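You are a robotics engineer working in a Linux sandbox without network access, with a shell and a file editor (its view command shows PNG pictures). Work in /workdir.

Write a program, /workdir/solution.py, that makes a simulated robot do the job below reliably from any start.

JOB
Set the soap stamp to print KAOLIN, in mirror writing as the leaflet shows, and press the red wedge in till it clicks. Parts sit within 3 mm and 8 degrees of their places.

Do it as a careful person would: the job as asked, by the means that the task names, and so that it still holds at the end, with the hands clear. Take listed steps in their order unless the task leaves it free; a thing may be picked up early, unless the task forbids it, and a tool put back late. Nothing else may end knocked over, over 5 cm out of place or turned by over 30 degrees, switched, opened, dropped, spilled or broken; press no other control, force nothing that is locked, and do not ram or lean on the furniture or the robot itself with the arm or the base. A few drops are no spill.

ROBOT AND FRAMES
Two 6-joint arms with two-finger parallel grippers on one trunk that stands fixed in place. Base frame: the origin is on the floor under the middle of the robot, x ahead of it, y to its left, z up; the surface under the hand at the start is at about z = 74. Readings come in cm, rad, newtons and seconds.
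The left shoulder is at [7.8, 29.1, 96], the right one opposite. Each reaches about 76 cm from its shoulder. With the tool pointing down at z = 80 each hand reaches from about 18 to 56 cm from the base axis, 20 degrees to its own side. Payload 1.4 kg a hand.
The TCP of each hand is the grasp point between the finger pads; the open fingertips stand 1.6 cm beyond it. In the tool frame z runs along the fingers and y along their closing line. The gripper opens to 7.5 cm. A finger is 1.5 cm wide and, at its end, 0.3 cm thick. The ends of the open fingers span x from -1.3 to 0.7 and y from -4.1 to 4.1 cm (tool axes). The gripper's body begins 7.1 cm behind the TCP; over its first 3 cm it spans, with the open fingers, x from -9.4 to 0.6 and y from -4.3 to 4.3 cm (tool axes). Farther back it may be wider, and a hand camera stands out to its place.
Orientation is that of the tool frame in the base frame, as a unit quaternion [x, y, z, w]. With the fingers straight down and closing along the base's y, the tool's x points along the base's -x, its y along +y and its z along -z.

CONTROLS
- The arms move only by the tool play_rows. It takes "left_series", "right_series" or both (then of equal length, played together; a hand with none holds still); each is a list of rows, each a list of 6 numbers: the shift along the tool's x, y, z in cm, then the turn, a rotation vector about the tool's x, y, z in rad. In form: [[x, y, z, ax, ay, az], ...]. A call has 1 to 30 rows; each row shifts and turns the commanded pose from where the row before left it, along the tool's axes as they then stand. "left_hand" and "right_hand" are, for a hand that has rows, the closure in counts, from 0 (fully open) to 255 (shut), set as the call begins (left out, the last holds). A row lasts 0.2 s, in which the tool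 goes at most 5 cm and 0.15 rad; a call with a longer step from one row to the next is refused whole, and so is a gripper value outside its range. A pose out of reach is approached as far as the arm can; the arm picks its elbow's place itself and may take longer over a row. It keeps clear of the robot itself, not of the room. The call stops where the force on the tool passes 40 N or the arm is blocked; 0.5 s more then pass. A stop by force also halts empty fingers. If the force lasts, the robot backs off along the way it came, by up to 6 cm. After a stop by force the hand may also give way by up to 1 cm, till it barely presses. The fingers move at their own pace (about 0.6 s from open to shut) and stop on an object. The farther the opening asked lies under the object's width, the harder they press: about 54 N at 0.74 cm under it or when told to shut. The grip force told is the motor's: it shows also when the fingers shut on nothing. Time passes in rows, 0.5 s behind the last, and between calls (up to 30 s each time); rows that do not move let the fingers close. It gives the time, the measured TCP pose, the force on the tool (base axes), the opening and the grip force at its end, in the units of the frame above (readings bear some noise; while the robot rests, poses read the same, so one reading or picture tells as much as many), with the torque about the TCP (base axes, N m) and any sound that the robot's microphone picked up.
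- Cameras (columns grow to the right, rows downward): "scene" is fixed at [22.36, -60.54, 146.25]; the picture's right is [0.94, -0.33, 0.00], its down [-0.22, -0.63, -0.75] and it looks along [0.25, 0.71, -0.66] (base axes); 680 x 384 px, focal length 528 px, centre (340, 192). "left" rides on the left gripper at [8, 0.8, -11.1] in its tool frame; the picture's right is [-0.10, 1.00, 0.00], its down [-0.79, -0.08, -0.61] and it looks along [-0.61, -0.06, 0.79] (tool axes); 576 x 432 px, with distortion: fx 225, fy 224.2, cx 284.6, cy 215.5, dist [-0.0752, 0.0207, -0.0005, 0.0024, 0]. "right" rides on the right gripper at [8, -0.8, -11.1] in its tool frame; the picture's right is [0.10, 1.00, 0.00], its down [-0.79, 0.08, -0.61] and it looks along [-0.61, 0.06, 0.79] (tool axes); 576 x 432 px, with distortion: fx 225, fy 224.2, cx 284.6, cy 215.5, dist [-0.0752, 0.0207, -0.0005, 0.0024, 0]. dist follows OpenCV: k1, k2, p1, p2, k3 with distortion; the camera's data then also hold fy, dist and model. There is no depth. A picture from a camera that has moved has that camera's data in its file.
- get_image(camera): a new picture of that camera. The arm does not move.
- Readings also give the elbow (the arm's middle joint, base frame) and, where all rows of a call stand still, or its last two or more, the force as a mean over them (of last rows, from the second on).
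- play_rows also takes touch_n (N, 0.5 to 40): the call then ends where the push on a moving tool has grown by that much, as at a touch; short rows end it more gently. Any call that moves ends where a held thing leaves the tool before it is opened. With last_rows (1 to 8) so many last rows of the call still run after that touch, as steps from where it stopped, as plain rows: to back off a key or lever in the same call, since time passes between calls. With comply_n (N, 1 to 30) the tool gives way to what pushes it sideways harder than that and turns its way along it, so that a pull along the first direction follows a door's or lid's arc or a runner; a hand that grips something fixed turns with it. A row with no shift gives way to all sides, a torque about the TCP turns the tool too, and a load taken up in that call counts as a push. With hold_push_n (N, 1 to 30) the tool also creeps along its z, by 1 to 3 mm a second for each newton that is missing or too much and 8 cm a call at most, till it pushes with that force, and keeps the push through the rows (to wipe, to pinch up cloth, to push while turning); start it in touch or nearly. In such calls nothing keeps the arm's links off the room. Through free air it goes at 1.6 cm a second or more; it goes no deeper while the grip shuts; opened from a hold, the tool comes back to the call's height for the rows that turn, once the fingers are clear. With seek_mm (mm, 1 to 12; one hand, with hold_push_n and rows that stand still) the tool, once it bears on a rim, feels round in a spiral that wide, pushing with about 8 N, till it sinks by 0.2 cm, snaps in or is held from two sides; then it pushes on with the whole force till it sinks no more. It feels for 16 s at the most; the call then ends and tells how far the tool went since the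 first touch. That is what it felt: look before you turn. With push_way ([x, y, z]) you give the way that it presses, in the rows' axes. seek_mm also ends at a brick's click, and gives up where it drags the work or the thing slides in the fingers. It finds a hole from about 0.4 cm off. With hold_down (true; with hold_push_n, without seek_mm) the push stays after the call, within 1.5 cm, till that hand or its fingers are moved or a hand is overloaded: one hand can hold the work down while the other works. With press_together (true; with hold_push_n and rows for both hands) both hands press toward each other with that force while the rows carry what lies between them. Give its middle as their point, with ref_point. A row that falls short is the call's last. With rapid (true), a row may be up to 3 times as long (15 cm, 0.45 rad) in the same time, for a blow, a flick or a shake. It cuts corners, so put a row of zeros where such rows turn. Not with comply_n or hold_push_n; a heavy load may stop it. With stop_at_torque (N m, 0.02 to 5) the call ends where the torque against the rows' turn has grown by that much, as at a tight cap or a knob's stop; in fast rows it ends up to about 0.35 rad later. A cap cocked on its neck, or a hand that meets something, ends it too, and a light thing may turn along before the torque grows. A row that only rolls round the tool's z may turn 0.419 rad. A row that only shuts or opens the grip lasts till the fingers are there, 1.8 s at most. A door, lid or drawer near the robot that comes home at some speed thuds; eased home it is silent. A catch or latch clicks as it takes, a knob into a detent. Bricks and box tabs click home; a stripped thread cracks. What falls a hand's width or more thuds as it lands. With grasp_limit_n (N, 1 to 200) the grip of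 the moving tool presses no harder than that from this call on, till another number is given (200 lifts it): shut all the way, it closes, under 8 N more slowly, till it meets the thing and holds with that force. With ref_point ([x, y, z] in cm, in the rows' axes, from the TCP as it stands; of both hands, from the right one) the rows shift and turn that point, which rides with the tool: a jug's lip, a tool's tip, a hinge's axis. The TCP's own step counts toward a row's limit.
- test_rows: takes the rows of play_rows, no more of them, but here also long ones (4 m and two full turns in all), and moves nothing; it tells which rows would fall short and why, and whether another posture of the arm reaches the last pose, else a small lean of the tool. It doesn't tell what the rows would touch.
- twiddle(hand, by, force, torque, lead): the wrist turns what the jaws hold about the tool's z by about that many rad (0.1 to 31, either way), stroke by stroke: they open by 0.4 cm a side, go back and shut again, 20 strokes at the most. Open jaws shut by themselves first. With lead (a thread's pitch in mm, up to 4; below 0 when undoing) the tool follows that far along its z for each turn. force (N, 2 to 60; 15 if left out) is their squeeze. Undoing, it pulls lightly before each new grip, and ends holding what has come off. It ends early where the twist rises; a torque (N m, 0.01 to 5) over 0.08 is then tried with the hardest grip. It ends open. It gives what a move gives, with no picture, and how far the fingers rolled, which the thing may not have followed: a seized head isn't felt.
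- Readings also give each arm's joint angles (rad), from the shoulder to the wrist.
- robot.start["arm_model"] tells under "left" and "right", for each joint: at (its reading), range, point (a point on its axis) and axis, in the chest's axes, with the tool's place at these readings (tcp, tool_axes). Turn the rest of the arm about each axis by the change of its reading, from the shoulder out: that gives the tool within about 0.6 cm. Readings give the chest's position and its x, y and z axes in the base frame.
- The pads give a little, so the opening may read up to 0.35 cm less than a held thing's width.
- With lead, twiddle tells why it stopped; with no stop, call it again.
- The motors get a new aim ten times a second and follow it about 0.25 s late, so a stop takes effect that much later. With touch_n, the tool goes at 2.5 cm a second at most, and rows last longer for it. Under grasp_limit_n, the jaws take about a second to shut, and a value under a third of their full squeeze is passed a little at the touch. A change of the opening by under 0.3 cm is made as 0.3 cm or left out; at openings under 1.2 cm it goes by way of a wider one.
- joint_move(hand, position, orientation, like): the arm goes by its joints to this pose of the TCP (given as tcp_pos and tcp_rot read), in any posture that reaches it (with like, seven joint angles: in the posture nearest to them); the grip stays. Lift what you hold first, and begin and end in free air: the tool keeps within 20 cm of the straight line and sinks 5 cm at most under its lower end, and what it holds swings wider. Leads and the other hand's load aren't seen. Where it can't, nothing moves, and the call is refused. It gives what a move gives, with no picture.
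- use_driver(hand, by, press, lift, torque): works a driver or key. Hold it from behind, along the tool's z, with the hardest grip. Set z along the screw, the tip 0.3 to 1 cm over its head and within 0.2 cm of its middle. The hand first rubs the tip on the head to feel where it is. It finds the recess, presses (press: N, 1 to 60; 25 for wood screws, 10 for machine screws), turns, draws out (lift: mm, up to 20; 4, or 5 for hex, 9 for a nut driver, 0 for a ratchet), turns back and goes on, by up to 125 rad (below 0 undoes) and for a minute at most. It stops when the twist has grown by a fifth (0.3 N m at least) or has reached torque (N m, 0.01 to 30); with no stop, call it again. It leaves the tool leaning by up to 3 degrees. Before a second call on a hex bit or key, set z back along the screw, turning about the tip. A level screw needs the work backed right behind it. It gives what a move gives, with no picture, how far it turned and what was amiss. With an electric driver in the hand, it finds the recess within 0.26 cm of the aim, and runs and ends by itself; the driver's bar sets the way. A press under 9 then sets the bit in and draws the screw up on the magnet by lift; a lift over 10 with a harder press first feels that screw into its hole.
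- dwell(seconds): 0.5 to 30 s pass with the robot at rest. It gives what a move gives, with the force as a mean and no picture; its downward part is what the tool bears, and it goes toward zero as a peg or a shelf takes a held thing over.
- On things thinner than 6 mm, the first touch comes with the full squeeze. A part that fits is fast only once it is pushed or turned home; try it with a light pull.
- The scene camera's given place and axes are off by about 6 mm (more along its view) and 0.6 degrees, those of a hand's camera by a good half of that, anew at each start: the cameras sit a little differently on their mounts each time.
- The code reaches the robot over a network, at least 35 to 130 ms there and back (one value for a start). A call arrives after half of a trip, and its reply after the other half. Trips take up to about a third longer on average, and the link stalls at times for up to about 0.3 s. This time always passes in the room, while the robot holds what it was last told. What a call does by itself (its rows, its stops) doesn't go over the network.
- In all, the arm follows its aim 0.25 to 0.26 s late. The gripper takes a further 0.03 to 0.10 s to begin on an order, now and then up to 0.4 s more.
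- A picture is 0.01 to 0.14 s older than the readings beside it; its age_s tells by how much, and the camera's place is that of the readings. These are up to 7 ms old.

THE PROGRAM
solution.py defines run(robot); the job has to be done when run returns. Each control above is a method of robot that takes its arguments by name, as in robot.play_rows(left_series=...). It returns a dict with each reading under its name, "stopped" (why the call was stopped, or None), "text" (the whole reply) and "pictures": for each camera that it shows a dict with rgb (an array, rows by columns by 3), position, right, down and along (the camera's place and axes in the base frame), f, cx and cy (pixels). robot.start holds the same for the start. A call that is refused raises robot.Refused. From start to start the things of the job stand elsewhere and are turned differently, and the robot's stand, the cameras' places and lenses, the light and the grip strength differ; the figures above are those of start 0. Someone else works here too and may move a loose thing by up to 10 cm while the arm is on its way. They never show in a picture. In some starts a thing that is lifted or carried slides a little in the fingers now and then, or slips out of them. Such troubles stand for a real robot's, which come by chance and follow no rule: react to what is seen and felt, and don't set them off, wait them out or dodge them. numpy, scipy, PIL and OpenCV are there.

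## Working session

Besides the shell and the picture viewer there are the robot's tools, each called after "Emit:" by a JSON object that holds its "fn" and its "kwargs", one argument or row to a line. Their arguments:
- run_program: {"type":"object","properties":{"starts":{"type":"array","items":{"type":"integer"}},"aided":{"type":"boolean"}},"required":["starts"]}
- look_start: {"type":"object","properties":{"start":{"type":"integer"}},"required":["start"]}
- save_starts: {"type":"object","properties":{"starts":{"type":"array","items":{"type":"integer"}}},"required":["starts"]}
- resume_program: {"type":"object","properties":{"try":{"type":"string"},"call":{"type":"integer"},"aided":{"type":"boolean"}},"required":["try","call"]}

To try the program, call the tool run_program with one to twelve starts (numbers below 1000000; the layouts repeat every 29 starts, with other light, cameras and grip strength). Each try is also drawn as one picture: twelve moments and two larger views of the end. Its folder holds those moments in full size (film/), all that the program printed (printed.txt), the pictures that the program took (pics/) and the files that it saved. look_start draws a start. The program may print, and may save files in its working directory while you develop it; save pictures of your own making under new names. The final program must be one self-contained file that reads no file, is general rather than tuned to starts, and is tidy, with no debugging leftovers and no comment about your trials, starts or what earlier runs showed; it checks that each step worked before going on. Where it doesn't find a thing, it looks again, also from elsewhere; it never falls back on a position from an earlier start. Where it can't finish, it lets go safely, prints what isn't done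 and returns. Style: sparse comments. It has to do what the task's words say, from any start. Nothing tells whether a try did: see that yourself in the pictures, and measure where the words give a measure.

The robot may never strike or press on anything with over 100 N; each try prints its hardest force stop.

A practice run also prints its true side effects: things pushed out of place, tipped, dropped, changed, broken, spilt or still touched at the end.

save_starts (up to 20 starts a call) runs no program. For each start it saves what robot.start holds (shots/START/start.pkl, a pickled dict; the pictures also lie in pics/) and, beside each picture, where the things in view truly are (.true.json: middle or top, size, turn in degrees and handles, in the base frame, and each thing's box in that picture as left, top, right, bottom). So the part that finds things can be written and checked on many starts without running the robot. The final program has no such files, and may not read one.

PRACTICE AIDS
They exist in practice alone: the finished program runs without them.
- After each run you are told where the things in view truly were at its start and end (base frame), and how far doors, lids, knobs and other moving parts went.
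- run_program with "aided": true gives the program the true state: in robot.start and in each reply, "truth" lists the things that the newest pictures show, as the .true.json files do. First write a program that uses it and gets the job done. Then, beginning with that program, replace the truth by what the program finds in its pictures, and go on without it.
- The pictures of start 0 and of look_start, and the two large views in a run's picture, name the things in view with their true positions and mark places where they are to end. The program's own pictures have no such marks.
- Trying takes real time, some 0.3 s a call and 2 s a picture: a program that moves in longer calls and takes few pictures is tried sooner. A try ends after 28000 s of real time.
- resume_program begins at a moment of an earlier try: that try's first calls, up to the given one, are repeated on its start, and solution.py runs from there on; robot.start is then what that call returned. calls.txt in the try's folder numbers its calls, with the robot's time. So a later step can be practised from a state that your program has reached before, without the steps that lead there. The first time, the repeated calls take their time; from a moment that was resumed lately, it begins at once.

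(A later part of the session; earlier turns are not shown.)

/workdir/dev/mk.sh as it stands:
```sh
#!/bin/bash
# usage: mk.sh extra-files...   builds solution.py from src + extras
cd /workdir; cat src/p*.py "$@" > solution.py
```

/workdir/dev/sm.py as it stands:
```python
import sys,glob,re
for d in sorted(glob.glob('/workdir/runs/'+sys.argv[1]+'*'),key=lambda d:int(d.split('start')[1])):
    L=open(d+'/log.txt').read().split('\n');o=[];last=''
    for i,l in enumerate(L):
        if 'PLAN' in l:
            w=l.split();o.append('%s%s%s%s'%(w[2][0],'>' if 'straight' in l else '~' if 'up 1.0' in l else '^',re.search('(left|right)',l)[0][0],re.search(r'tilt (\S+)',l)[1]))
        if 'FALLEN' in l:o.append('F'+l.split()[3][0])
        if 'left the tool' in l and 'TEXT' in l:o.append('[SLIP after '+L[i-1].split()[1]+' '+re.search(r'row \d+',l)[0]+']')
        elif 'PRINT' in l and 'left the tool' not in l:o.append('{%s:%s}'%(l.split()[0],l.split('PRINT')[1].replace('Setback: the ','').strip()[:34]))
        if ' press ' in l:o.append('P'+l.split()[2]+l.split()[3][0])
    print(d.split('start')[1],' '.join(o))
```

Emit:
{"fn": "run_program", "kwargs": {
  "starts": [73,75,76,78,79,80,81,82,83,84,86],
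  "aided": true
}}

```text
start 73: the program ran to its end; ended at 581 s after 257 calls; force stops 1, the hardest at 40 N; side effects: none; picture: runs/038_start73/film.png
truly, at the start (base frame, cm): stamp holder middle [38.7, 9.3, 75.8], turned -14.0 degrees; letter n block middle [24.5, 17.8, 75.2], turned 61.0 degrees; letter i block middle [40.7, 25.4, 75.2], turned -79.0 degrees; letter l block middle [49.5, 11.2, 75.2], turned -112.0 degrees; letter o block middle [60.7, 9.6, 75.2], turned -66.0 degrees; letter a block middle [41.6, 36.1, 75.2], turned 82.0 degrees; letter k block middle [42.8, -14.0, 75.2], turned -131.0 degrees; lock wedge middle [28.4, 10.8, 75.0], turned 17.0 degrees; letter t block middle [43.3, 20.0, 75.2], turned -90.0 degrees; letter e block middle [49.8, -3.0, 75.2], turned -90.0 degrees; battery pack middle [47.3, 38.0, 76.2], turned -90.0 degrees; mould tube middle [53.3, -21.0, 80.0], turned -90.0 degrees; kaolin dose jar middle [56.3, 36.5, 76.7], turned -90.0 degrees; clamp knob middle [47.3, 45.5, 75.0], turned -90.0 degrees; stand post middle [47.3, 52.5, 82.8], turned -90.0 degrees; silicone end plug middle [47.8, -30.0, 75.0], turned -90.0 degrees
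truly, at the end (base frame, cm): stamp holder middle [38.7, 9.3, 75.8], turned -14.0 degrees; letter n block middle [34.8, 10.3, 77.9], turned -14.0 degrees; letter i block middle [36.0, 10.0, 77.9], turned -14.0 degrees; letter l block middle [37.1, 9.7, 77.9], turned -14.0 degrees; letter o block middle [38.5, 9.4, 77.9], turned -14.0 degrees; letter a block middle [39.8, 9.0, 77.9], turned -14.0 degrees; letter k block middle [41.2, 8.6, 77.9], turned -14.0 degrees; lock wedge middle [42.7, 8.3, 77.8], turned -14.0 degrees; stand post middle [47.3, 52.5, 82.8], turned -90.0 degrees; battery pack middle [47.3, 38.0, 76.2], turned -90.0 degrees; clamp knob middle [47.3, 45.5, 75.0], turned -90.0 degrees; silicone end plug middle [47.8, -30.0, 75.0], turned -90.0 degrees; letter t block middle [43.3, 20.0, 75.2], turned -90.0 degrees; column mould base middle [54.8, -45.0, 82.5], turned -90.0 degrees; kaolin dose jar middle [56.3, 36.5, 76.7], turned -90.0 degrees; holder arm middle [55.3, 48.3, 74.7], turned -180.0 degrees
Setback: the left arm stopped: stopped in row 1 (left hand): the force on the tool passed its limit at 40 N (the readings are from after the stop); the commanded pose is now the measured one
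Done: the stamp reads KAOLIN in mirror writing, and the wedge has clicked.
calls 257 pics 66 time 580.6 cpu 29

start 75: the program ran to its end; ended at 678 s after 293 calls; force stops 0; side effects: none; picture: runs/038_start75/film.png
truly, at the start (base frame, cm): stamp holder middle [35.4, -12.7, 75.8], turned 27.0 degrees; letter n block middle [29.9, 16.4, 75.2], turned -6.0 degrees; letter i block middle [38.5, 5.0, 75.2], turned 69.0 degrees; letter l block middle [43.5, -2.7, 75.2], turned 179.0 degrees; letter o block middle [54.7, 9.3, 75.2], turned 177.0 degrees; letter a block middle [46.1, 1.7, 75.2], turned -31.0 degrees; letter k block middle [58.6, 1.7, 75.2], turned -142.0 degrees; lock wedge middle [54.3, 1.5, 75.0], turned -58.0 degrees; letter t block middle [43.3, 15.0, 75.2], turned -90.0 degrees; battery pack middle [47.3, 33.0, 76.2], turned -90.0 degrees; letter e block middle [49.8, -8.0, 75.2], turned -90.0 degrees; mould tube middle [53.3, -26.0, 80.0], turned -90.0 degrees; kaolin dose jar middle [56.3, 31.5, 76.7], turned -90.0 degrees; silicone end plug middle [47.8, -35.0, 75.0], turned -90.0 degrees; clamp knob middle [47.3, 40.5, 75.0], turned -90.0 degrees; stand post middle [47.3, 47.5, 82.8], turned -90.0 degrees
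truly, at the end (base frame, cm): stamp holder middle [35.4, -12.7, 75.8], turned 27.0 degrees; letter n block middle [31.7, -14.5, 77.9], turned -154.0 degrees; letter i block middle [32.8, -13.9, 77.9], turned 26.0 degrees; letter l block middle [33.9, -13.5, 77.9], turned 26.0 degrees; letter o block middle [35.1, -12.8, 77.9], turned -154.0 degrees; letter a block middle [36.4, -12.2, 77.9], turned 26.0 degrees; letter k block middle [37.6, -11.5, 77.9], turned 26.0 degrees; lock wedge middle [39.0, -10.9, 77.8], turned 26.0 degrees; stand post middle [47.3, 47.5, 82.8], turned -90.0 degrees; clamp knob middle [47.3, 40.5, 75.0], turned -90.0 degrees; battery pack middle [47.3, 33.0, 76.2], turned -90.0 degrees; silicone end plug middle [47.8, -35.0, 75.0], turned -90.0 degrees; mould tube middle [53.3, -26.0, 80.0], turned -90.0 degrees; holder arm middle [55.3, 43.3, 74.7], turned -180.0 degrees; column mould base middle [54.8, -50.0, 82.5], turned -90.0 degrees; kaolin dose jar middle [56.3, 31.5, 76.7], turned -90.0 degrees
Setback: the left arm stopped: stopped in row 8 (left hand): the held thing left the tool; the commanded pose is now the measured one
Done: the stamp reads KAOLIN in mirror writing, and the wedge has clicked.
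calls 293 pics 70 time 677.6 cpu 38

start 76: the program ran to its end; ended at 939 s after 391 calls; force stops 0; side effects: none; picture: runs/038_start76/film.png
truly, at the start (base frame, cm): stamp holder middle [40.5, 23.5, 75.8], turned 179.0 degrees; letter n block middle [46.6, 11.0, 75.2], turned -134.0 degrees; letter i block middle [31.4, 15.9, 75.2], turned -178.0 degrees; letter l block middle [59.9, 14.6, 75.2], turned 150.0 degrees; letter o block middle [34.6, 29.9, 75.2], turned 87.0 degrees; letter a block middle [52.2, 18.5, 75.2], turned -95.0 degrees; letter k block middle [54.6, -1.4, 75.2], turned 127.0 degrees; lock wedge middle [45.2, 15.8, 75.0], turned -115.0 degrees; letter t block middle [43.3, 30.0, 75.2], turned -90.0 degrees; battery pack middle [47.3, 48.0, 76.2], turned -90.0 degrees; kaolin dose jar middle [56.3, 46.5, 76.7], turned -90.0 degrees; clamp knob middle [47.3, 55.5, 75.0], turned -90.0 degrees; letter e block middle [49.8, 7.0, 75.2], turned -90.0 degrees; mould tube middle [53.3, -11.0, 80.0], turned -90.0 degrees; stand post middle [47.3, 62.5, 82.8], turned -90.0 degrees; silicone end plug middle [47.8, -20.0, 75.0], turned -90.0 degrees
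truly, at the end (base frame, cm): stamp holder middle [40.5, 23.5, 75.8], turned 179.0 degrees; letter n block middle [44.6, 23.4, 77.9], turned 179.0 degrees; letter i block middle [43.4, 23.5, 77.9], turned 179.0 degrees; letter l block middle [42.2, 23.4, 77.9], turned 179.0 degrees; letter o block middle [40.8, 23.5, 77.9], turned 179.0 degrees; letter a block middle [39.4, 23.5, 77.9], turned 180.0 degrees; letter k block middle [38.0, 23.5, 77.9], turned 179.0 degrees; lock wedge middle [36.5, 23.5, 77.8], turned -1.0 degrees; battery pack middle [47.3, 48.0, 76.2], turned -90.0 degrees; letter t block middle [43.3, 30.0, 75.2], turned -90.0 degrees; stand post middle [47.3, 62.5, 82.8], turned -90.0 degrees; clamp knob middle [47.3, 55.5, 75.0], turned -90.0 degrees; kaolin dose jar middle [56.3, 46.5, 76.7], turned -90.0 degrees; column mould base middle [54.8, -35.0, 82.5], turned -90.0 degrees; silicone end plug middle [47.8, -20.0, 75.0], turned -90.0 degrees; holder arm middle [55.3, 58.3, 74.7], turned -180.0 degrees
Setback: the left arm stopped: stopped in row 6 (left hand): the held thing left the tool; the commanded pose is now the measured one
Setback: the fingers missed the I
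Setback: the fingers missed the I
Setback: the fingers missed the I
Setback: the fingers missed the I
Setback: the L has slid in the fingers
Setback: the left arm stopped: stopped in row 6 (left hand): the held thing left the tool; the commanded pose is now the measured one
Done: the stamp reads KAOLIN in mirror writing, and the wedge has clicked.
calls 391 pics 96 time 938.8 cpu 54

start 78: the program ran to its end; ended at 520 s after 237 calls; force stops 0; side effects: none; picture: runs/038_start78/film.png
truly, at the start (base frame, cm): stamp holder middle [30.2, 18.4, 75.8], turned 112.0 degrees; letter n block middle [32.8, 5.8, 75.2], turned -85.0 degrees; letter i block middle [61.3, 9.7, 75.2], turned -33.0 degrees; letter l block middle [62.1, 28.1, 75.2], turned -16.0 degrees; letter o block middle [35.9, -0.2, 75.2], turned 170.0 degrees; letter a block middle [44.4, -4.4, 75.2], turned -136.0 degrees; letter k block middle [30.0, -11.8, 75.2], turned 85.0 degrees; lock wedge middle [54.5, 8.6, 75.0], turned -130.0 degrees; letter t block middle [43.3, 20.0, 75.2], turned -90.0 degrees; battery pack middle [47.3, 38.0, 76.2], turned -90.0 degrees; letter e block middle [49.8, -3.0, 75.2], turned -90.0 degrees; clamp knob middle [47.3, 45.5, 75.0], turned -90.0 degrees; mould tube middle [53.3, -21.0, 80.0], turned -90.0 degrees; kaolin dose jar middle [56.3, 36.5, 76.7], turned -90.0 degrees; stand post middle [47.3, 52.5, 82.8], turned -90.0 degrees; silicone end plug middle [47.8, -30.0, 75.0], turned -90.0 degrees
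truly, at the end (base frame, cm): stamp holder middle [30.2, 18.4, 75.8], turned 112.0 degrees; letter n block middle [31.8, 14.6, 77.9], turned -68.0 degrees; letter i block middle [31.3, 15.7, 77.9], turned -68.0 degrees; letter l block middle [30.8, 16.8, 77.9], turned 112.0 degrees; letter o block middle [30.4, 18.1, 77.9], turned 112.0 degrees; letter a block middle [29.8, 19.4, 77.9], turned 112.0 degrees; letter k block middle [29.3, 20.7, 77.9], turned 112.0 degrees; lock wedge middle [28.7, 22.1, 77.8], turned -68.0 degrees; battery pack middle [47.3, 38.0, 76.2], turned -90.0 degrees; silicone end plug middle [47.8, -30.0, 75.0], turned -90.0 degrees; column mould base middle [54.8, -45.0, 82.5], turned -90.0 degrees; letter t block middle [43.3, 20.0, 75.2], turned -90.0 degrees; kaolin dose jar middle [56.3, 36.5, 76.7], turned -90.0 degrees; holder arm middle [55.3, 48.3, 74.7], turned 180.0 degrees; mould tube middle [53.3, -21.0, 80.0], turned -90.0 degrees; flower screen middle [56.8, -30.0, 75.1], turned -90.0 degrees
Setback: the L has slid in the fingers
Done: the stamp reads KAOLIN in mirror writing, and the wedge has clicked.
calls 237 pics 62 time 520.0 cpu 28

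start 79: the program ran to its end; ended at 562 s after 268 calls; force stops 1, the hardest at 40 N; side effects: none; picture: runs/038_start79/film.png
truly, at the start (base frame, cm): stamp holder middle [45.8, 11.8, 75.8], turned 106.0 degrees; letter n block middle [35.1, 36.5, 75.2], turned 151.0 degrees; letter i block middle [59.4, 10.4, 75.2], turned -1.0 degrees; letter l block middle [27.6, 28.7, 75.2], turned 115.0 degrees; letter o block middle [31.6, 0.3, 75.2], turned -152.0 degrees; letter a block middle [56.2, 0.5, 75.2], turned -89.0 degrees; letter k block middle [45.4, 2.2, 75.2], turned 136.0 degrees; lock wedge middle [37.0, 21.3, 75.0], turned 150.0 degrees; letter t block middle [43.3, 25.0, 75.2], turned -90.0 degrees; mould tube middle [53.3, -16.0, 80.0], turned -90.0 degrees; silicone end plug middle [47.8, -25.0, 75.0], turned -90.0 degrees; letter e block middle [49.8, 2.0, 75.2], turned -90.0 degrees; battery pack middle [47.3, 43.0, 76.2], turned -90.0 degrees; flower screen middle [56.8, -25.0, 75.1], turned -90.0 degrees; kaolin dose jar middle [56.3, 41.5, 76.7], turned -90.0 degrees; clamp knob middle [47.3, 50.5, 75.0], turned -90.0 degrees
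truly, at the end (base frame, cm): stamp holder middle [45.8, 11.8, 75.8], turned 106.0 degrees; letter n block middle [46.9, 7.9, 77.9], turned 106.0 degrees; letter i block middle [46.6, 9.1, 77.9], turned -74.0 degrees; letter l block middle [46.2, 10.2, 77.9], turned 106.0 degrees; letter o block middle [45.8, 11.6, 77.9], turned -74.0 degrees; letter a block middle [45.5, 12.9, 77.9], turned 107.0 degrees; letter k block middle [45.1, 14.3, 77.9], turned 106.0 degrees; lock wedge middle [44.6, 15.7, 77.8], turned 106.0 degrees; battery pack middle [47.3, 43.0, 76.2], turned -90.0 degrees; stand post middle [47.3, 57.5, 82.8], turned -90.0 degrees; clamp knob middle [47.3, 50.5, 75.0], turned -90.0 degrees; letter t block middle [43.3, 25.0, 75.2], turned -90.0 degrees; kaolin dose jar middle [56.3, 41.5, 76.7], turned -90.0 degrees; silicone end plug middle [47.8, -25.0, 75.0], turned -90.0 degrees; column mould base middle [54.8, -40.0, 82.5], turned -90.0 degrees; holder arm middle [55.3, 53.3, 74.7], turned 180.0 degrees
Setback: the A isn't where it was
Setback: the left arm stopped: stopped in row 1 (left hand): the force on the tool passed its limit at 40 N (the readings are from after the stop); the commanded pose is now the measured one
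Done: the stamp reads KAOLIN in mirror writing, and the wedge has clicked.
calls 268 pics 82 time 562.5 cpu 33

start 80: the program ran to its end; ended at 659 s after 284 calls; force stops 0; side effects: none; picture: runs/038_start80/film.png
truly, at the start (base frame, cm): stamp holder middle [30.0, 18.9, 75.8], turned 82.0 degrees; letter n block middle [47.0, -4.2, 75.2], turned 126.0 degrees; letter i block middle [59.1, 10.6, 75.2], turned 113.0 degrees; letter l block middle [62.4, 6.3, 75.2], turned -136.0 degrees; letter o block middle [44.4, -11.7, 75.2], turned 75.0 degrees; letter a block middle [45.2, 5.6, 75.2], turned 104.0 degrees; letter k block middle [52.7, -15.1, 75.2], turned 76.0 degrees; lock wedge middle [61.1, 13.9, 75.0], turned -84.0 degrees; letter t block middle [43.3, 15.0, 75.2], turned -90.0 degrees; letter e block middle [49.8, -8.0, 75.2], turned -90.0 degrees; mould tube middle [53.3, -26.0, 80.0], turned -90.0 degrees; battery pack middle [47.3, 33.0, 76.2], turned -90.0 degrees; kaolin dose jar middle [56.3, 31.5, 76.7], turned -90.0 degrees; silicone end plug middle [47.8, -35.0, 75.0], turned -90.0 degrees; clamp knob middle [47.3, 40.5, 75.0], turned -90.0 degrees; stand post middle [47.3, 47.5, 82.8], turned -90.0 degrees
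truly, at the end (base frame, cm): stamp holder middle [30.0, 18.9, 75.8], turned 82.0 degrees; letter n block middle [29.5, 14.9, 77.9], turned 82.0 degrees; letter i block middle [29.6, 16.0, 77.9], turned 82.0 degrees; letter l block middle [29.8, 17.2, 77.9], turned 82.0 degrees; letter o block middle [30.0, 18.6, 77.9], turned 82.0 degrees; letter a block middle [30.2, 20.0, 77.9], turned 82.0 degrees; letter k block middle [30.4, 21.4, 77.9], turned 82.0 degrees; lock wedge middle [30.6, 22.9, 77.8], turned 83.0 degrees; stand post middle [47.3, 47.5, 82.8], turned -90.0 degrees; clamp knob middle [47.3, 40.5, 75.0], turned -90.0 degrees; battery pack middle [47.3, 33.0, 76.2], turned -90.0 degrees; silicone end plug middle [47.8, -35.0, 75.0], turned -90.0 degrees; mould tube middle [53.3, -26.0, 80.0], turned -90.0 degrees; holder arm middle [55.3, 43.3, 74.7], turned 180.0 degrees; kaolin dose jar middle [56.3, 31.5, 76.7], turned -90.0 degrees; column mould base middle [54.8, -50.0, 82.5], turned -90.0 degrees
Setback: the A has moved
Setback: the A has moved
Done: the stamp reads KAOLIN in mirror writing, and the wedge has clicked.
calls 284 pics 73 time 658.4 cpu 34

start 81: the program ran to its end; ended at 562 s after 243 calls; force stops 1, the hardest at 40 N; side effects: none; picture: runs/038_start81/film.png
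truly, at the start (base frame, cm): stamp holder middle [44.6, -0.6, 75.8], turned 78.0 degrees; letter n block middle [47.4, -17.3, 75.2], turned -12.0 degrees; letter i block middle [59.5, -19.4, 75.2], turned 174.0 degrees; letter l block middle [39.7, 16.9, 75.2], turned 82.0 degrees; letter o block middle [53.7, 12.0, 75.2], turned -141.0 degrees; letter a block middle [63.0, -7.6, 75.2], turned 73.0 degrees; letter k block middle [53.5, 2.5, 75.2], turned 44.0 degrees; lock wedge middle [33.6, 2.4, 75.0], turned -165.0 degrees; letter e block middle [49.8, -13.0, 75.2], turned -90.0 degrees; letter t block middle [43.3, 10.0, 75.2], turned -90.0 degrees; mould tube middle [53.3, -31.0, 80.0], turned -90.0 degrees; battery pack middle [47.3, 28.0, 76.2], turned -90.0 degrees; silicone end plug middle [47.8, -40.0, 75.0], turned -90.0 degrees; clamp knob middle [47.3, 35.5, 75.0], turned -90.0 degrees; kaolin dose jar middle [56.3, 26.5, 76.7], turned -90.0 degrees; stand post middle [47.3, 42.5, 82.8], turned -90.0 degrees
truly, at the end (base frame, cm): stamp holder middle [44.6, -0.6, 75.8], turned 78.0 degrees; letter n block middle [43.8, -4.6, 77.9], turned 78.0 degrees; letter i block middle [44.0, -3.4, 77.9], turned -102.0 degrees; letter l block middle [44.3, -2.3, 77.9], turned 78.0 degrees; letter o block middle [44.6, -0.9, 77.9], turned 78.0 degrees; letter a block middle [44.8, 0.5, 77.9], turned 78.0 degrees; letter k block middle [45.1, 1.8, 77.9], turned 78.0 degrees; lock wedge middle [45.5, 3.3, 77.8], turned -103.0 degrees; stand post middle [47.3, 42.5, 82.8], turned -90.0 degrees; clamp knob middle [47.3, 35.5, 75.0], turned -90.0 degrees; silicone end plug middle [47.8, -40.0, 75.0], turned -90.0 degrees; battery pack middle [47.3, 28.0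, 76.2], turned -90.0 degrees; mould tube middle [53.3, -31.0, 80.0], turned -90.0 degrees; holder arm middle [55.3, 38.3, 74.7], turned 180.0 degrees; flower screen middle [56.8, -40.0, 75.1], turned -90.0 degrees; column mould base middle [54.8, -55.0, 82.5], turned -90.0 degrees
Setback: the N isn't where it was
Setback: the right arm stopped: stopped in row 1 (right hand): the force on the tool passed its limit at 40 N (the readings are from after the stop); the commanded pose is now the measured one
Done: the stamp reads KAOLIN in mirror writing, and the wedge has clicked.
calls 243 pics 62 time 562.0 cpu 32

start 82: the program ran to its end; ended at 645 s after 287 calls; force stops 0; side effects: none; picture: runs/038_start82/film.png
truly, at the start (base frame, cm): stamp holder middle [53.7, 15.8, 75.8], turned -92.0 degrees; letter n block middle [45.2, 6.9, 75.2], turned 92.0 degrees; letter i block middle [50.1, -6.4, 75.2], turned -69.0 degrees; letter l block middle [66.6, 17.7, 75.2], turned 92.0 degrees; letter o block middle [48.5, 0.9, 75.2], turned -108.0 degrees; letter a block middle [39.3, 33.5, 75.2], turned 0.0 degrees; letter k block middle [64.2, 22.9, 75.2], turned -26.0 degrees; lock wedge middle [58.5, 28.3, 75.0], turned -43.0 degrees; letter t block middle [48.3, 20.0, 75.2], turned -90.0 degrees; letter e block middle [54.8, -3.0, 75.2], turned -90.0 degrees; mould tube middle [58.3, -21.0, 80.0], turned -90.0 degrees; battery pack middle [52.3, 38.0, 76.2], turned -90.0 degrees; silicone end plug middle [52.8, -30.0, 75.0], turned -90.0 degrees; clamp knob middle [52.3, 45.5, 75.0], turned -90.0 degrees; kaolin dose jar middle [61.3, 36.5, 76.7], turned -90.0 degrees; stand post middle [52.3, 52.5, 82.8], turned -90.0 degrees
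truly, at the end (base frame, cm): stamp holder middle [53.8, 15.8, 75.8], turned -92.0 degrees; letter n block middle [53.9, 19.9, 77.9], turned -92.0 degrees; letter i block middle [53.8, 18.7, 77.9], turned 88.0 degrees; letter l block middle [53.8, 17.5, 77.9], turned -92.0 degrees; letter o block middle [53.7, 16.1, 77.9], turned -92.0 degrees; letter a block middle [53.7, 14.7, 77.9], turned -92.0 degrees; letter k block middle [53.7, 13.2, 77.9], turned -93.0 degrees; lock wedge middle [53.6, 11.7, 77.8], turned -92.0 degrees; stand post middle [52.3, 52.5, 82.8], turned -90.0 degrees; battery pack middle [52.3, 38.0, 76.2], turned -90.0 degrees; clamp knob middle [52.3, 45.5, 75.0], turned -90.0 degrees; silicone end plug middle [52.8, -30.0, 75.0], turned -90.0 degrees; letter t block middle [48.3, 20.0, 75.2], turned -90.0 degrees; column mould base middle [59.8, -45.0, 82.5], turned -90.0 degrees; kaolin dose jar middle [61.3, 36.5, 76.7], turned -90.0 degrees; holder arm middle [60.3, 48.3, 74.7], turned -180.0 degrees
Setback: the A isn't where it was
Done: the stamp reads KAOLIN in mirror writing, and the wedge has clicked.
calls 287 pics 72 time 644.9 cpu 30

start 83: the program ran to its end; ended at 537 s after 250 calls; force stops 1, the hardest at 40 N; side effects: none; picture: runs/038_start83/film.png
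truly, at the start (base frame, cm): stamp holder middle [24.8, 10.1, 75.8], turned 88.0 degrees; letter n block middle [35.4, 16.7, 75.2], turned 46.0 degrees; letter i block middle [45.4, -14.1, 75.2], turned 25.0 degrees; letter l block middle [48.6, -0.6, 75.2], turned 155.0 degrees; letter o block middle [59.0, 10.5, 75.2], turned -51.0 degrees; letter a block middle [39.6, 23.6, 75.2], turned 2.0 degrees; letter k block middle [50.0, -13.2, 75.2], turned -54.0 degrees; lock wedge middle [40.9, -17.5, 75.0], turned -137.0 degrees; letter t block middle [43.3, 15.0, 75.2], turned -90.0 degrees; letter e block middle [49.8, -8.0, 75.2], turned -90.0 degrees; battery pack middle [47.3, 33.0, 76.2], turned -90.0 degrees; mould tube middle [53.3, -26.0, 80.0], turned -90.0 degrees; kaolin dose jar middle [56.3, 31.5, 76.7], turned -90.0 degrees; silicone end plug middle [47.8, -35.0, 75.0], turned -90.0 degrees; clamp knob middle [47.3, 40.5, 75.0], turned -90.0 degrees; stand post middle [47.3, 47.5, 82.8], turned -90.0 degrees
truly, at the end (base frame, cm): stamp holder middle [24.8, 10.1, 75.8], turned 88.0 degrees; letter n block middle [24.7, 6.0, 77.9], turned -92.0 degrees; letter i block middle [24.7, 7.2, 77.9], turned 89.0 degrees; letter l block middle [24.8, 8.4, 77.9], turned 89.0 degrees; letter o block middle [24.8, 9.8, 77.9], turned -91.0 degrees; letter a block middle [24.9, 11.2, 77.9], turned 89.0 degrees; letter k block middle [24.9, 12.6, 77.9], turned 89.0 degrees; lock wedge middle [25.0, 14.2, 77.8], turned -92.0 degrees; stand post middle [47.3, 47.5, 82.8], turned -90.0 degrees; battery pack middle [47.3, 33.0, 76.2], turned -90.0 degrees; silicone end plug middle [47.8, -35.0, 75.0], turned -90.0 degrees; mould tube middle [53.3, -26.0,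 80.0], turned -90.0 degrees; column mould base middle [54.8, -50.0, 82.5], turned -90.0 degrees; kaolin dose jar middle [56.3, 31.5, 76.7], turned -90.0 degrees; flower screen middle [56.8, -35.0, 75.1], turned -90.0 degrees; letter t block middle [43.3, 15.0, 75.2], turned -90.0 degrees
Setback: the N isn't where it was
Setback: the right arm stopped: stopped in row 8 (right hand): the held thing left the tool; the commanded pose is now the measured one
Setback: the left arm stopped: stopped in row 9 (left hand): the held thing left the tool; the commanded pose is now the measured one
Setback: the left arm stopped: stopped in row 12 (left hand): the held thing left the tool; the commanded pose is now the measured one
Setback: the right arm stopped: stopped in row 1 (right hand): the force on the tool passed its limit at 40 N (the readings are from after the stop); the commanded pose is now the measured one
Done: the stamp reads KAOLIN in mirror writing, and the wedge has clicked.
calls 250 pics 66 time 536.6 cpu 31

start 84: the program ran to its end; ended at 983 s after 408 calls; force stops 1, the hardest at 40 N; side effects: none; picture: runs/038_start84/film.png
truly, at the start (base frame, cm): stamp holder middle [55.4, 17.4, 75.8], turned 157.0 degrees; letter n block middle [47.8, 3.0, 75.2], turned -160.0 degrees; letter i block middle [55.1, -12.3, 75.2], turned -96.0 degrees; letter l block middle [45.0, 14.4, 75.2], turned -120.0 degrees; letter o block middle [41.3, 9.6, 75.2], turned 25.0 degrees; letter a block middle [34.9, -0.3, 75.2], turned -98.0 degrees; letter k block middle [51.7, -8.6, 75.2], turned -180.0 degrees; lock wedge middle [45.3, -6.2, 75.0], turned -35.0 degrees; letter t block middle [43.3, 20.0, 75.2], turned -90.0 degrees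; battery pack middle [47.3, 38.0, 76.2], turned -90.0 degrees; mould tube middle [53.3, -21.0, 80.0], turned -90.0 degrees; letter e block middle [49.8, -3.0, 75.2], turned -90.0 degrees; kaolin dose jar middle [56.3, 36.5, 76.7], turned -90.0 degrees; silicone end plug middle [47.8, -30.0, 75.0], turned -90.0 degrees; clamp knob middle [47.3, 45.5, 75.0], turned -90.0 degrees; stand post middle [47.3, 52.5, 82.8], turned -90.0 degrees
truly, at the end (base frame, cm): stamp holder middle [55.4, 17.3, 75.8], turned 157.0 degrees; letter n block middle [59.1, 15.7, 77.9], turned 157.0 degrees; letter i block middle [58.0, 16.2, 77.9], turned -23.0 degrees; letter l block middle [56.9, 16.7, 77.9], turned 157.0 degrees; letter o block middle [55.6, 17.2, 77.9], turned -23.0 degrees; letter a block middle [54.3, 17.8, 77.9], turned 157.0 degrees; letter k block middle [53.0, 18.3, 77.9], turned 157.0 degrees; lock wedge middle [51.7, 18.9, 77.8], turned -24.0 degrees; stand post middle [47.3, 52.5, 82.8], turned -90.0 degrees; battery pack middle [47.3, 38.0, 76.2], turned -90.0 degrees; clamp knob middle [47.3, 45.5, 75.0], turned -90.0 degrees; silicone end plug middle [47.8, -30.0, 75.0], turned -90.0 degrees; letter t block middle [43.3, 20.0, 75.2], turned -90.0 degrees; column mould base middle [54.8, -45.0, 82.5], turned -90.0 degrees; kaolin dose jar middle [56.3, 36.5, 76.7], turned -90.0 degrees; holder arm middle [55.3, 48.3, 74.7], turned 180.0 degrees
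Setback: the left arm stopped: stopped in row 10 (left hand): the held thing left the tool; the commanded pose is now the measured one
Setback: the fingers missed the L
Setback: the fingers missed the L
Setback: the L has moved
Setback: the left arm stopped: stopped in row 9 (left hand): the held thing left the tool; the commanded pose is now the measured one
Setback: the right arm stopped: stopped in row 12 (right hand): the held thing left the tool; the commanded pose is now the measured one
Setback: the left arm stopped: stopped in row 1 (left hand): the force on the tool passed its limit at 40 N (the readings are from after the stop); the commanded pose is now the measured one
Done: the stamp reads KAOLIN in mirror writing, and the wedge has clicked.
calls 408 pics 101 time 983.1 cpu 66

start 86: the program ran to its end; ended at 559 s after 245 calls; force stops 0; side effects: none; picture: runs/038_start86/film.png
truly, at the start (base frame, cm): stamp holder middle [34.8, 8.3, 75.8], turned 128.0 degrees; letter n block middle [44.9, 4.7, 75.2], turned 153.0 degrees; letter i block middle [52.5, 4.8, 75.2], turned 92.0 degrees; letter l block middle [48.9, 16.3, 75.2], turned -45.0 degrees; letter o block middle [32.1, 18.1, 75.2], turned -179.0 degrees; letter a block middle [29.7, 27.7, 75.2], turned -34.0 degrees; letter k block middle [55.6, 14.8, 75.2], turned 69.0 degrees; lock wedge middle [29.1, -12.1, 75.0], turned 0.0 degrees; letter t block middle [43.3, 20.0, 75.2], turned -90.0 degrees; letter e block middle [49.8, -3.0, 75.2], turned -90.0 degrees; battery pack middle [47.3, 38.0, 76.2], turned -90.0 degrees; mould tube middle [53.3, -21.0, 80.0], turned -90.0 degrees; kaolin dose jar middle [56.3, 36.5, 76.7], turned -90.0 degrees; clamp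 knob middle [47.3, 45.5, 75.0], turned -90.0 degrees; silicone end plug middle [47.8, -30.0, 75.0], turned -90.0 degrees; stand post middle [47.3, 52.5, 82.8], turned -90.0 degrees
truly, at the end (base frame, cm): stamp holder middle [34.8, 8.3, 75.8], turned 128.0 degrees; letter n block middle [37.3, 5.1, 77.9], turned 128.0 degrees; letter i block middle [36.6, 6.1, 77.9], turned 128.0 degrees; letter l block middle [35.9, 7.0, 77.9], turned 128.0 degrees; letter o block middle [35.0, 8.1, 77.9], turned 128.0 degrees; letter a block middle [34.1, 9.2, 77.9], turned 128.0 degrees; letter k block middle [33.2, 10.4, 77.9], turned 128.0 degrees; lock wedge middle [32.3, 11.5, 77.8], turned 128.0 degrees; stand post middle [47.3, 52.5, 82.8], turned -90.0 degrees; battery pack middle [47.3, 38.0, 76.2], turned -90.0 degrees; silicone end plug middle [47.8, -30.0, 75.0], turned -90.0 degrees; column mould base middle [54.8, -45.0, 82.5], turned -90.0 degrees; letter t block middle [43.3, 20.0, 75.2], turned -90.0 degrees; kaolin dose jar middle [56.3, 36.5, 76.7], turned -90.0 degrees; mould tube middle [53.3, -21.0, 80.0], turned -90.0 degrees; holder arm middle [55.3, 48.3, 74.7], turned -180.0 degrees
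Done: the stamp reads KAOLIN in mirror writing, and the wedge has clicked.
calls 245 pics 64 time 559.2 cpu 31
```

```bash
cd /workdir && python3 dev/sm.py 038; for s in 73 79 81 83 84; do echo == $s; grep -B5 -A4 "passed its limit" runs/038_start$s/log.txt | cut -c1-190 | head -12; done
```

```text
73 N>l0 I>l-0 L>l20 O~l38 O>l10 A~l30 A>l10 K~r10 K>l20 w~r10 w>l10 {573:left arm stopped: stopped in row 1} {576:Done: the stamp reads KAOLIN in mi} {581:calls 257 pics 66 time 580.6 cpu 2}
75 N>r0 I>r10 L~r10 L>r10 O~l20 [SLIP after line row 8] FT O^l20 O^r44 O>r10 A>r20 K~r38 K>r10 w~l30 w>r10 P17T {673:Done: the stamp reads KAOLIN in mi} {678:calls 293 pics 70 time 677.6 cpu 3}
76 N>l10 I>l10 [SLIP after squeeze row 6] FT I^l0 {180:fingers missed the I} FT I^l0 {250:fingers missed the I} FT I^l10 {317:fingers missed the I} FT I^r20 {388:fingers missed the I} FT I^l-12 I^r44 I>l10 L~l30 {602:L has slid in the fingers} L>l10 O>l10 [SLIP after squeeze row 6] O>l10 A>l10 K~l44 K>l10 w>l10 P18T {935:Done: the stamp reads KAOLIN in mi} {939:calls 391 pics 96 time 938.8 cpu 5}
78 N>l10 I~l38 I>l10 L~l30 {201:L has slid in the fingers} L>l0 O>l10 A~r10 A>l10 K>l10 w>l-12 P17T {516:Done: the stamp reads KAOLIN in mi} {520:calls 237 pics 62 time 520.0 cpu 2}
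79 N>l10 I>l20 L>l10 O>l10 A~l30 {286:A isn't where it was} A~l30 A>l10 K~l0 K>l10 w>l10 {539:left arm stopped: stopped in row 1} {558:Done: the stamp reads KAOLIN in mi} {562:calls 268 pics 82 time 562.5 cpu 3}
80 N>l20 I~l30 I>l10 L~l38 L>l10 O~r10 O>l20 A>l10 {394:A has moved} A>l10 {400:A has moved} A>l10 K~r20 K>l10 w~l30 w>l10 P20T {654:Done: the stamp reads KAOLIN in mi} {658:calls 284 pics 73 time 658.4 cpu 3}
81 N>r10 {68:N isn't where it was} N~r30 N>r10 I>r20 L>l20 O>l20 A~r38 A>r20 K~l30 K>r20 w>r20 {552:right arm stopped: stopped in row } {557:Done: the stamp reads KAOLIN in mi} {562:calls 243 pics 62 time 562.0 cpu 3}
82 N>l10 I~r20 I>l-0 L~l44 L>l-0 O>l20 A~l10 {334:A isn't where it was} A~l0 A>l20 K~l38 K>l-12 w~l30 w>l-12 P20T {641:Done: the stamp reads KAOLIN in mi} {645:calls 287 pics 72 time 644.9 cpu 3}
83 N>l10 {59:N isn't where it was} N>l10 I>r0 [SLIP after line row 8] I>l10 L>l20 O>l20 A~l10 [SLIP after pic row 9] A>l10 [SLIP after squeeze row 12] A>l10 K>r20 w>r20 {526:right arm stopped: stopped in row } {530:Done: the stamp reads KAOLIN in mi} {537:calls 250 pics 66 time 536.6 cpu 3}
84 N>l30 I~r20 I>l20 L>l20 [SLIP after squeeze row 10] FT L^l10 {310:fingers missed the L} FT L^l10 {377:fingers missed the L} FT L^l10 L^l44 L>l20 {520:L has moved} L~l0 [SLIP after line row 9] L~l38 L>l20 O>l20 A~r10 A>l20 K~r20 [SLIP after line row 12] K>l20 w>l20 {973:left arm stopped: stopped in row 1} {978:Done: the stamp reads KAOLIN in mi} {983:calls 408 pics 101 time 983.1 cpu }
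86 N>l10 I>l20 L~l10 L>l10 O>l10 A~l0 A>l10 K~l20 K>r20 w>r10 P19T {553:Done: the stamp reads KAOLIN in mi} {559:calls 245 pics 64 time 559.2 cpu 3}
== 73
  563   approach [0.05 0.02 0.06] bias [ -6  -7 -12  14  -3  -9]
  563   pic 64 l h h:0.00 
  564   line [ 0.   0.  -1.6] err [ 0.06 -0.04  0.02] F [0.0, -1.0, 1.2]
  566   squeeze 1.89 50.9
  570   TEXT 250 play_rows ['heard: snap']
  573   TEXT 252 play_rows ['stops so far: 1, the hardest at 40 N', 'stopped in row 1 (left hand): the force on the tool passed its limit at 40 N (the readings are from after the stop); the 
  573 PRINT Setback: the left arm stopped: stopped in row 1 (left hand): the force on the tool passed its limit at 40 N (the readings are from after the stop); the commanded pose is now the 
  574   TEXT 253 play_rows ['stops so far: 1, the hardest at 40 N']
  575   TEXT 254 play_rows ['stops so far: 1, the hardest at 40 N']
  576   TEXT 255 joint_move ['stops so far: 1, the hardest at 40 N']
  576   pic 65 l h h:0.01 
== 79
  529   approach [ 0.04 -0.01 -0.01] bias [ -2   3 -14  10  -3   0]
  529   pic 78 l h h:0.00 
  531   line [ 0.   0.  -1.6] err [ 0.02 -0.02  0.02] F [0.5, 0.3, 1.0]
  532   squeeze 1.88 56.9
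  536   TEXT 254 play_rows ['heard: snap']
  539   TEXT 257 play_rows ['stops so far: 1, the hardest at 40 N', 'stopped in row 1 (left hand): the force on the tool passed its limit at 40 N (the readings are from after the stop); the 
  539 PRINT Setback: the left arm stopped: stopped in row 1 (left hand): the force on the tool passed its limit at 40 N (the readings are from after the stop); the commanded pose is now the 
  541   TEXT 258 play_rows ['stops so far: 1, the hardest at 40 N']
  542   TEXT 259 play_rows ['stops so far: 1, the hardest at 40 N']
  543   TEXT 260 joint_move ['stops so far: 1, the hardest at 40 N']
  543   pic 79 l h h:0.00 
== 81
  542   approach [-0.09  0.05 -0.09] bias [ -1   9 -28  18  -6  -6]
  542   pic 60 r h h:0.00 
  544   line [ 0.   0.  -1.6] err [-0.03  0.09 -0.03] F [1.0, -0.5, 0.4]
  545   squeeze 1.87 53.8
  550   TEXT 235 play_rows ['heard: snap']
  552   TEXT 237 play_rows ['stops so far: 1, the hardest at 40 N', 'stopped in row 1 (right hand): the force on the tool passed its limit at 40 N (the readings are from after the stop); the
  552 PRINT Setback: the right arm stopped: stopped in row 1 (right hand): the force on the tool passed its limit at 40 N (the readings are from after the stop); the commanded pose is now th
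  554   TEXT 238 play_rows ['stops so far: 1, the hardest at 40 N']
  555   TEXT 239 play_rows ['stops so far: 1, the hardest at 40 N']
  556   TEXT 240 play_rows ['stops so far: 1, the hardest at 40 N']
  557   TEXT 241 joint_move ['stops so far: 1, the hardest at 40 N']
== 83
  516   approach [-0.03  0.05  0.13] bias [  5 -16   6  -6  -7  -3]
  516   pic 64 r h h:0.00 
  518   line [ 0.   0.  -1.6] err [-0.11  0.07  0.04] F [0.3, -0.3, 1.7]
  519   squeeze 1.89 53.8
  522   TEXT 241 play_rows ['heard: snap']
  526   TEXT 244 play_rows ['stops so far: 1, the hardest at 40 N', 'stopped in row 1 (right hand): the force on the tool passed its limit at 40 N (the readings are from after the stop); the
  526 PRINT Setback: the right arm stopped: stopped in row 1 (right hand): the force on the tool passed its limit at 40 N (the readings are from after the stop); the commanded pose is now th
  527   TEXT 245 play_rows ['stops so far: 1, the hardest at 40 N']
  528   TEXT 246 play_rows ['stops so far: 1, the hardest at 40 N']
  530   TEXT 247 play_rows ['stops so far: 1, the hardest at 40 N']
  530   TEXT 248 joint_move ['stops so far: 1, the hardest at 40 N']
== 84
  963   approach [-0.07  0.01 -0.13] bias [ -3 -15   0 -10  -4   3]
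  963   pic 99 l h h:0.00 
  965   line [ 0.   0.  -1.6] err [ 0.06 -0.01 -0.03] F [-0.5, -1.5, 0.8]
  966   squeeze 1.88 50.8
  970   TEXT 399 play_rows ['heard: snap']
  973   TEXT 402 play_rows ['stops so far: 1, the hardest at 40 N', 'stopped in row 1 (left hand): the force on the tool passed its limit at 40 N (the readings are from after the stop); the 
  973 PRINT Setback: the left arm stopped: stopped in row 1 (left hand): the force on the tool passed its limit at 40 N (the readings are from after the stop); the commanded pose is now the 
  974   TEXT 403 play_rows ['stops so far: 1, the hardest at 40 N']
  976   TEXT 404 play_rows ['stops so far: 1, the hardest at 40 N']
  977   TEXT 405 play_rows ['stops so far: 1, the hardest at 40 N']
  978   TEXT 406 joint_move ['stops so far: 1, the hardest at 40 N']
```

```bash
cd /workdir && sed -n 243,256p runs/038_start73/calls.txt | cut -c1-330; grep -n "wedge\|snap" runs/038_start73/log.txt | tail -5 | cut -c1-200;  grep "rel" runs/038_start73/log.txt | tail -2; cat dev/res.py; cat tmp/x.py
```

```text
243 562.7 s play_rows
244 562.8 s get_image
245 564.4 s play_rows
246 565.6 s play_rows
247 566.8 s play_rows
248 568.0 s play_rows
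249 569.3 s play_rows
250 570.5 s play_rows
251 571.9 s play_rows
252 572.7 s play_rows
253 573.9 s play_rows
254 575.1 s play_rows
255 576.0 s joint_move
256 576.1 s get_image
190:  472   track wedge True 
199:  494 PLAN wedge call 215 straight left tilt 10 merit 7.5 at [39.9  -0.35] q [-0.69  0.9   1.35  0.84 -0.14 -1.45]
204:  518   track wedge True 
227:  570   TEXT 250 play_rows ['heard: snap']
240:  576 PRINT Done: the stamp reads KAOLIN in mirror writing, and the wedge has clicked.
  537   pic 60 l hw w:0.05 h:0.00  grip [-0.02  0.01  7.5 ] rel [ 0.07 -0.03  1.41] [0. 6. 0.] TRUE [ 0.03 -0.03  1.55] yaw -1 tilt 2
  543   pic 61 l hw w:0.05 h:0.00  grip [ 0.01 -0.   10.47] rel [ 0.07 -0.05  1.33] [-0.  3. -0.] TRUE [ 0.03 -0.03  1.45] yaw -1 tilt 7

# ---- resume from a picture of an earlier try
def resumed(robot, run, k):
    P = pickle.load(open('/workdir/runs/%s/pics.pkl' % run, 'rb'))[:k + 1]
    start = pickle.load(open('/workdir/shots/0/start.pkl', 'rb'))
    now, robot.start = robot.start, start
    job = Job(robot); w = job.world; b = w.belief
    for p in P:
        if p['area'] is None and p is not P[-1]: continue
        s = p['snap']; p['pic']['rgb'] = cv2.imdecode(p['pic']['rgb'], 1)
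        b.mean, b.covariance, b.index = s['mean'].copy(), s['cov'].copy(), dict(s['index'])
        w.parts = {n: Part(**d) for n, d in s['parts'].items()}
        for h, d in s['limbs'].items(): vars(w.limbs[h]).update(d)
        w.spots, w.last_place = list(s['spots']), dict(s['last'])
        w.observe(p['hand'], p['pic'], p['area'], p['wanted'])
    o = robot.dwell(seconds=0.5)
    for a in job.arms.values():
        a.reply = o; a.limb.read(o); a.regain(0)
    job.busy = job.arms[p['hand']]
    return job
def _run(robot):
    TEST(resumed(robot, *RESUME))
RESUME=('029_start14',60)
def TEST(job):
    def show(a,r,*x,**k):
        if a.limb.tool()[2,3]<80.3:
            H=job.world.place(HOLDER);T=inv(H)@a.limb.tool()
            print(T[:3,3],np.degrees(turn_of(T[:3,:3]@DBG.setdefault('R0',T[:3,:3]).T)).round(1),np.array(a.reply[a.hand+'_wrist_force'])@H[:3,:3],a.reply[a.hand+'_torque'],a.limb.opening,a.reply.get('heard'),trel(WEDGE))
    wrapm(Arm,'call',after=show)
    job.busy.clicked=False
    try:print(job.lock())
    except Setback as e:print(e)
```

```bash
cd /workdir && sed -i "1s/.*/RESUME=('038_start73',64)/" tmp/x.py && dev/mk.sh dev/dbg.py dev/res.py tmp/x.py
```

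```text
(no output)
```

Emit:
{"fn": "resume_program", "kwargs": {
  "try": "038_start73",
  "call": 244,
  "aided": true
}}

```text
start 73: the program ran to its end; ended at 611 s after 23 calls; force stops 0; side effects: none; picture: runs/039_start73/film.png
truly, at the start (base frame, cm): stamp holder middle [38.7, 9.3, 75.8], turned -14.0 degrees; letter n block middle [24.5, 17.8, 75.2], turned 61.0 degrees; letter i block middle [40.7, 25.4, 75.2], turned -79.0 degrees; letter l block middle [49.5, 11.2, 75.2], turned -112.0 degrees; letter o block middle [60.7, 9.6, 75.2], turned -66.0 degrees; letter a block middle [41.6, 36.1, 75.2], turned 82.0 degrees; letter k block middle [42.8, -14.0, 75.2], turned -131.0 degrees; lock wedge middle [28.4, 10.8, 75.0], turned 17.0 degrees; letter t block middle [43.3, 20.0, 75.2], turned -90.0 degrees; letter e block middle [49.8, -3.0, 75.2], turned -90.0 degrees; battery pack middle [47.3, 38.0, 76.2], turned -90.0 degrees; mould tube middle [53.3, -21.0, 80.0], turned -90.0 degrees; kaolin dose jar middle [56.3, 36.5, 76.7], turned -90.0 degrees; clamp knob middle [47.3, 45.5, 75.0], turned -90.0 degrees; stand post middle [47.3, 52.5, 82.8], turned -90.0 degrees; silicone end plug middle [47.8, -30.0, 75.0], turned -90.0 degrees
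truly, at the end (base frame, cm): stamp holder middle [38.7, 9.3, 75.8], turned -14.0 degrees; letter n block middle [34.8, 10.3, 77.9], turned -14.0 degrees; letter i block middle [36.0, 10.0, 77.9], turned -14.0 degrees; letter l block middle [37.1, 9.7, 77.9], turned -14.0 degrees; letter o block middle [38.5, 9.4, 77.9], turned -14.0 degrees; letter a block middle [39.8, 9.0, 77.9], turned -14.0 degrees; letter k block middle [41.2, 8.7, 77.9], turned -14.0 degrees; lock wedge middle [42.7, 8.3, 77.8], turned -14.0 degrees; letter t block middle [43.3, 20.0, 75.2], turned -90.0 degrees; letter e block middle [49.8, -3.0, 75.2], turned -90.0 degrees; battery pack middle [47.3, 38.0, 76.2], turned -90.0 degrees; mould tube middle [53.3, -21.0, 80.0], turned -90.0 degrees; kaolin dose jar middle [56.3, 36.5, 76.7], turned -90.0 degrees; silicone end plug middle [47.8, -30.0, 75.0], turned -90.0 degrees; soap stamp leaflet middle [78.1, 7.0, 87.3], turned -94.0 degrees; column mould base middle [54.8, -45.0, 82.5], turned -90.0 degrees
[3.97 0.03 5.82] [0. 0. 0.] [-0.1  -0.85  1.2 ] [0.01, 0.03, 0.04] 3.34 None TRUE [ 0.03 -0.03  0.15] yaw 0 tilt 0
[3.97 0.03 5.8 ] [-0.  0.  0.] [-0.12  0.07  1.8 ] [0.05, 0.05, -0.02] 1.89 None TRUE [ 0.12 -0.    0.15] yaw -1 tilt 0
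[3.9  0.04 5.67] [0.1 0.  0. ] [ 0.31 -0.43 10.  ] [0.04, 0.01, 0.04] 1.89 None TRUE [ 0.12 -0.    0.15] yaw -1 tilt 0
[3.88 0.02 5.62] [0.1 0.  0. ] [ 0.38  0.11 12.4 ] [0.06, 0.0, 0.0] 1.89 None TRUE [ 0.12 -0.    0.15] yaw -1 tilt 0
[3.86 0.03 5.56] [ 0.2  0.1 -0.1] [ 0.16 -0.26 14.5 ] [0.04, 0.01, 0.02] 1.89 None TRUE [ 0.12 -0.    0.05] yaw 0 tilt 0
[3.87 0.03 5.43] [0.1 0.  0. ] [-0.04 -1.95 17.6 ] [0.06, -0.05, 0.02] 1.89 snap TRUE [ 0.12 -0.    0.05] yaw 0 tilt 0
[3.91 0.01 5.53] [ 0. -0. -0.] [ 0.16 -1.08 12.9 ] [0.06, -0.06, -0.04] 1.89 None TRUE [ 0.12 -0.    0.05] yaw 0 tilt 0
[3.77 0.08 5.26] [0.1 0.5 0. ] [ 1.69 -0.18 11.  ] [-0.06, 0.1, 0.0] 3.3 None TRUE [ 0.12 -0.    0.05] yaw 0 tilt 0
[3.82 0.07 5.38] [-0.   0.2  0. ] [-0.49  1.12  5.2 ] [-0.09, 0.04, -0.01] 3.28 None TRUE [ 0.12 -0.    0.05] yaw 0 tilt 0
[3.82 0.06 5.38] [-0.   0.2  0. ] [-1.1   0.24  4.1 ] [-0.04, 0.02, -0.05] 3.3 None TRUE [ 0.12 -0.    0.05] yaw 0 tilt 0
True
calls 23 pics 29 time 610.7 cpu 16
```

```bash
cd /workdir && grep -n -A22 "FALLEN" runs/038_start76/log.txt | sed -n 1,45p | cut -c1-170; grep -n "FALLEN\|squeeze\|PLAN L" runs/038_start84/log.txt | sed -n 4,16p | cut -c1-170
```

```text
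51:  160   FALLEN I True [30.47 15.51 74.5 ] z [-1.   -0.03  0.  ] x [ 0.  0. -1.] TRUE [30.3, 15.4, 74.5] -178.0 90
52-  160 PLAN I call 69 stage [37.  9.] up 0.0>0.0 left tilt 0 merit 7.9 at [30.46 15.71] q [-0.65  0.5   2.18  0.48  0.01  0.91]
53-  170   approach [-0.04 -0.07  0.12] bias [ -6  -4 -11   3 -10  -5]
54-  170   pic 21 l h h:0.00 
55-  170   track I True 
56-  174   approach [-0.07  0.03 -0.1 ] bias [ -6  -5 -12   4 -10  -5]
57-  174   pic 22 l h h:0.00 
58-  174   track I True 
59-  177   line [ 0.  0. -2.] err [-0.09 -0.    0.05] F [0.0, -1.1, 1.3]
60-  179   squeeze 2.37 21.2
61-  180 PRINT Setback: the fingers missed the I
62-  182   line [0. 0. 3.] err [ 0.28 -0.25  0.49] F [-0.3, -0.1, -1.4]
63-  182  inspect [30.43 15.53] (30,)
64-  190   approach [ 0.02 -0.    0.02] bias [ -4  -5 -12   4  -7  -3]
65-  190   pic 23 l OTh h:0.07 
66-  190  inspect [30.43 15.53] (19, 0, 6.0)
67-  198   approach [ 0.05  0.04 -0.04] bias [ -8  -8  -9   2 -10  -5]
68-  198   pic 24 l h h:0.23 
69-  198  inspect [30.18 15.53] (19, 1.7, 6.0)
70-  214   approach [ 0.18 -0.1  -0.31] bias [ 13 -28  13  -5  -6   2]
71-  214   pic 25 r h h:0.00 
72-  214  inspect [30.18 15.53] (19, -1.7, 6.0)
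73-  230   approach [-0.02  0.08 -0.05] bias [ -6 -11  -7  -2  -4 -10]
--
75:  230   FALLEN I True [30.26 15.47 74.5 ] z [-1.   -0.06  0.  ] x [-0. -0. -1.] TRUE [30.1, 15.4, 74.5] -176.0 90
76-  230 PLAN I call 95 stage [37.  9.] up 0.0>0.0 left tilt 0 merit 8.4 at [30.25 15.67] q [-0.66  0.5   2.18  0.47  0.01  0.88]
77-  239   approach [-0.13 -0.05  0.02] bias [ -5  -6 -12   3  -7  -4]
78-  239   pic 27 l h h:0.01 
79-  239   track I True 
80-  244   approach [-0.04  0.03  0.  ] bias [ -5  -4 -15   5  -7  -3]
81-  244   pic 28 l h h:0.00 
82-  244   track I True 
83-  247   line [ 0.  0. -2.] err [-0.21 -0.27  0.  ] F [-0.1, 1.0, 1.1]
84-  249   squeeze 2.37 20.9
85-  250 PRINT Setback: the fingers missed the I
86-  252   line [0. 0. 3.] err [ 0.17 -0.63  0.45] F [-0.5, -0.5, -1.4]
87-  252  inspect [30.25 15.48] (30,)
88-  259   approach [ 0.04 -0.04  0.07] bias [ -4  -4 -13   4  -7  -4]
89-  259   pic 29 l OThw h:0.07 
90-  259  inspect [30.   15.48] (19, 0, 6.0)
91-  267   approach [ 0.05  0.02 -0.08] bias [-6 -9 -9  3 -9 -6]
92-  267   pic 30 l h h:0.18 
93-  267  inspect [30.   15.48] (19, 1.7, 6.0)
94-  282   approach [0.05 0.11 0.1 ] bias [ 13 -28  17  -6  -7   3]
95-  282   pic 31 r h h:0.00 
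75:  213 PLAN L call 89 straight left tilt 20 merit 6.9 at [44.91 13.38] q [-0.44  0.8   1.56  0.78 -0.36 -1.43]
85:  237   squeeze 1.95 19.2
100:  282   FALLEN L True [47.6  10.92 75.  ] z [ 0.77 -0.64  0.  ] x [ 0.64  0.77 -0.  ] TRUE [47.2, 11.2, 75.0] -129.0 90
101:  282 PLAN L call 117 stage [40.  3.] up 0.0>0.0 left tilt 10 merit 10.8 at [47.32 10.59] q [-0.41  0.95  1.31  0.88 -0.18 -1.25]
112:  310   squeeze 2.41 18.7
127:  352   FALLEN L True [47.57 10.9  75.  ] z [ 0.77 -0.64 -0.  ] x [0.64 0.77 0.  ] TRUE [47.2, 11.3, 75.0] -128.0 90
128:  352 PLAN L call 143 stage [46.  6.] up -0.0>-0.0 left tilt 10 merit 11.3 at [47.29 10.56] q [-0.41  0.94  1.31  0.88 -0.18 -1.25]
136:  376   squeeze 2.41 19.5
151:  417   FALLEN L True [47.47 11.03 75.  ] z [ 0.77 -0.64 -0.  ] x [ 0.64  0.77 -0.  ] TRUE [47.0, 11.4, 75.0] -129.0 90
152:  417 PLAN L call 167 stage [46. 12.] up -0.0>-0.0 left tilt 10 merit 11.4 at [47.13 11.31] q [-0.44  0.93  1.33  0.74  0.03  0.29]
160:  437   squeeze 1.35 20.2
167:  459 PLAN L call 183 stage [37.  6.] up -0.0>1.0 left tilt 44 merit 3.5 at [45.99 12.79] q [-0.22  0.87  1.56  0.71  0.76  1.55]
175:  483   squeeze 1.35 20.7
```

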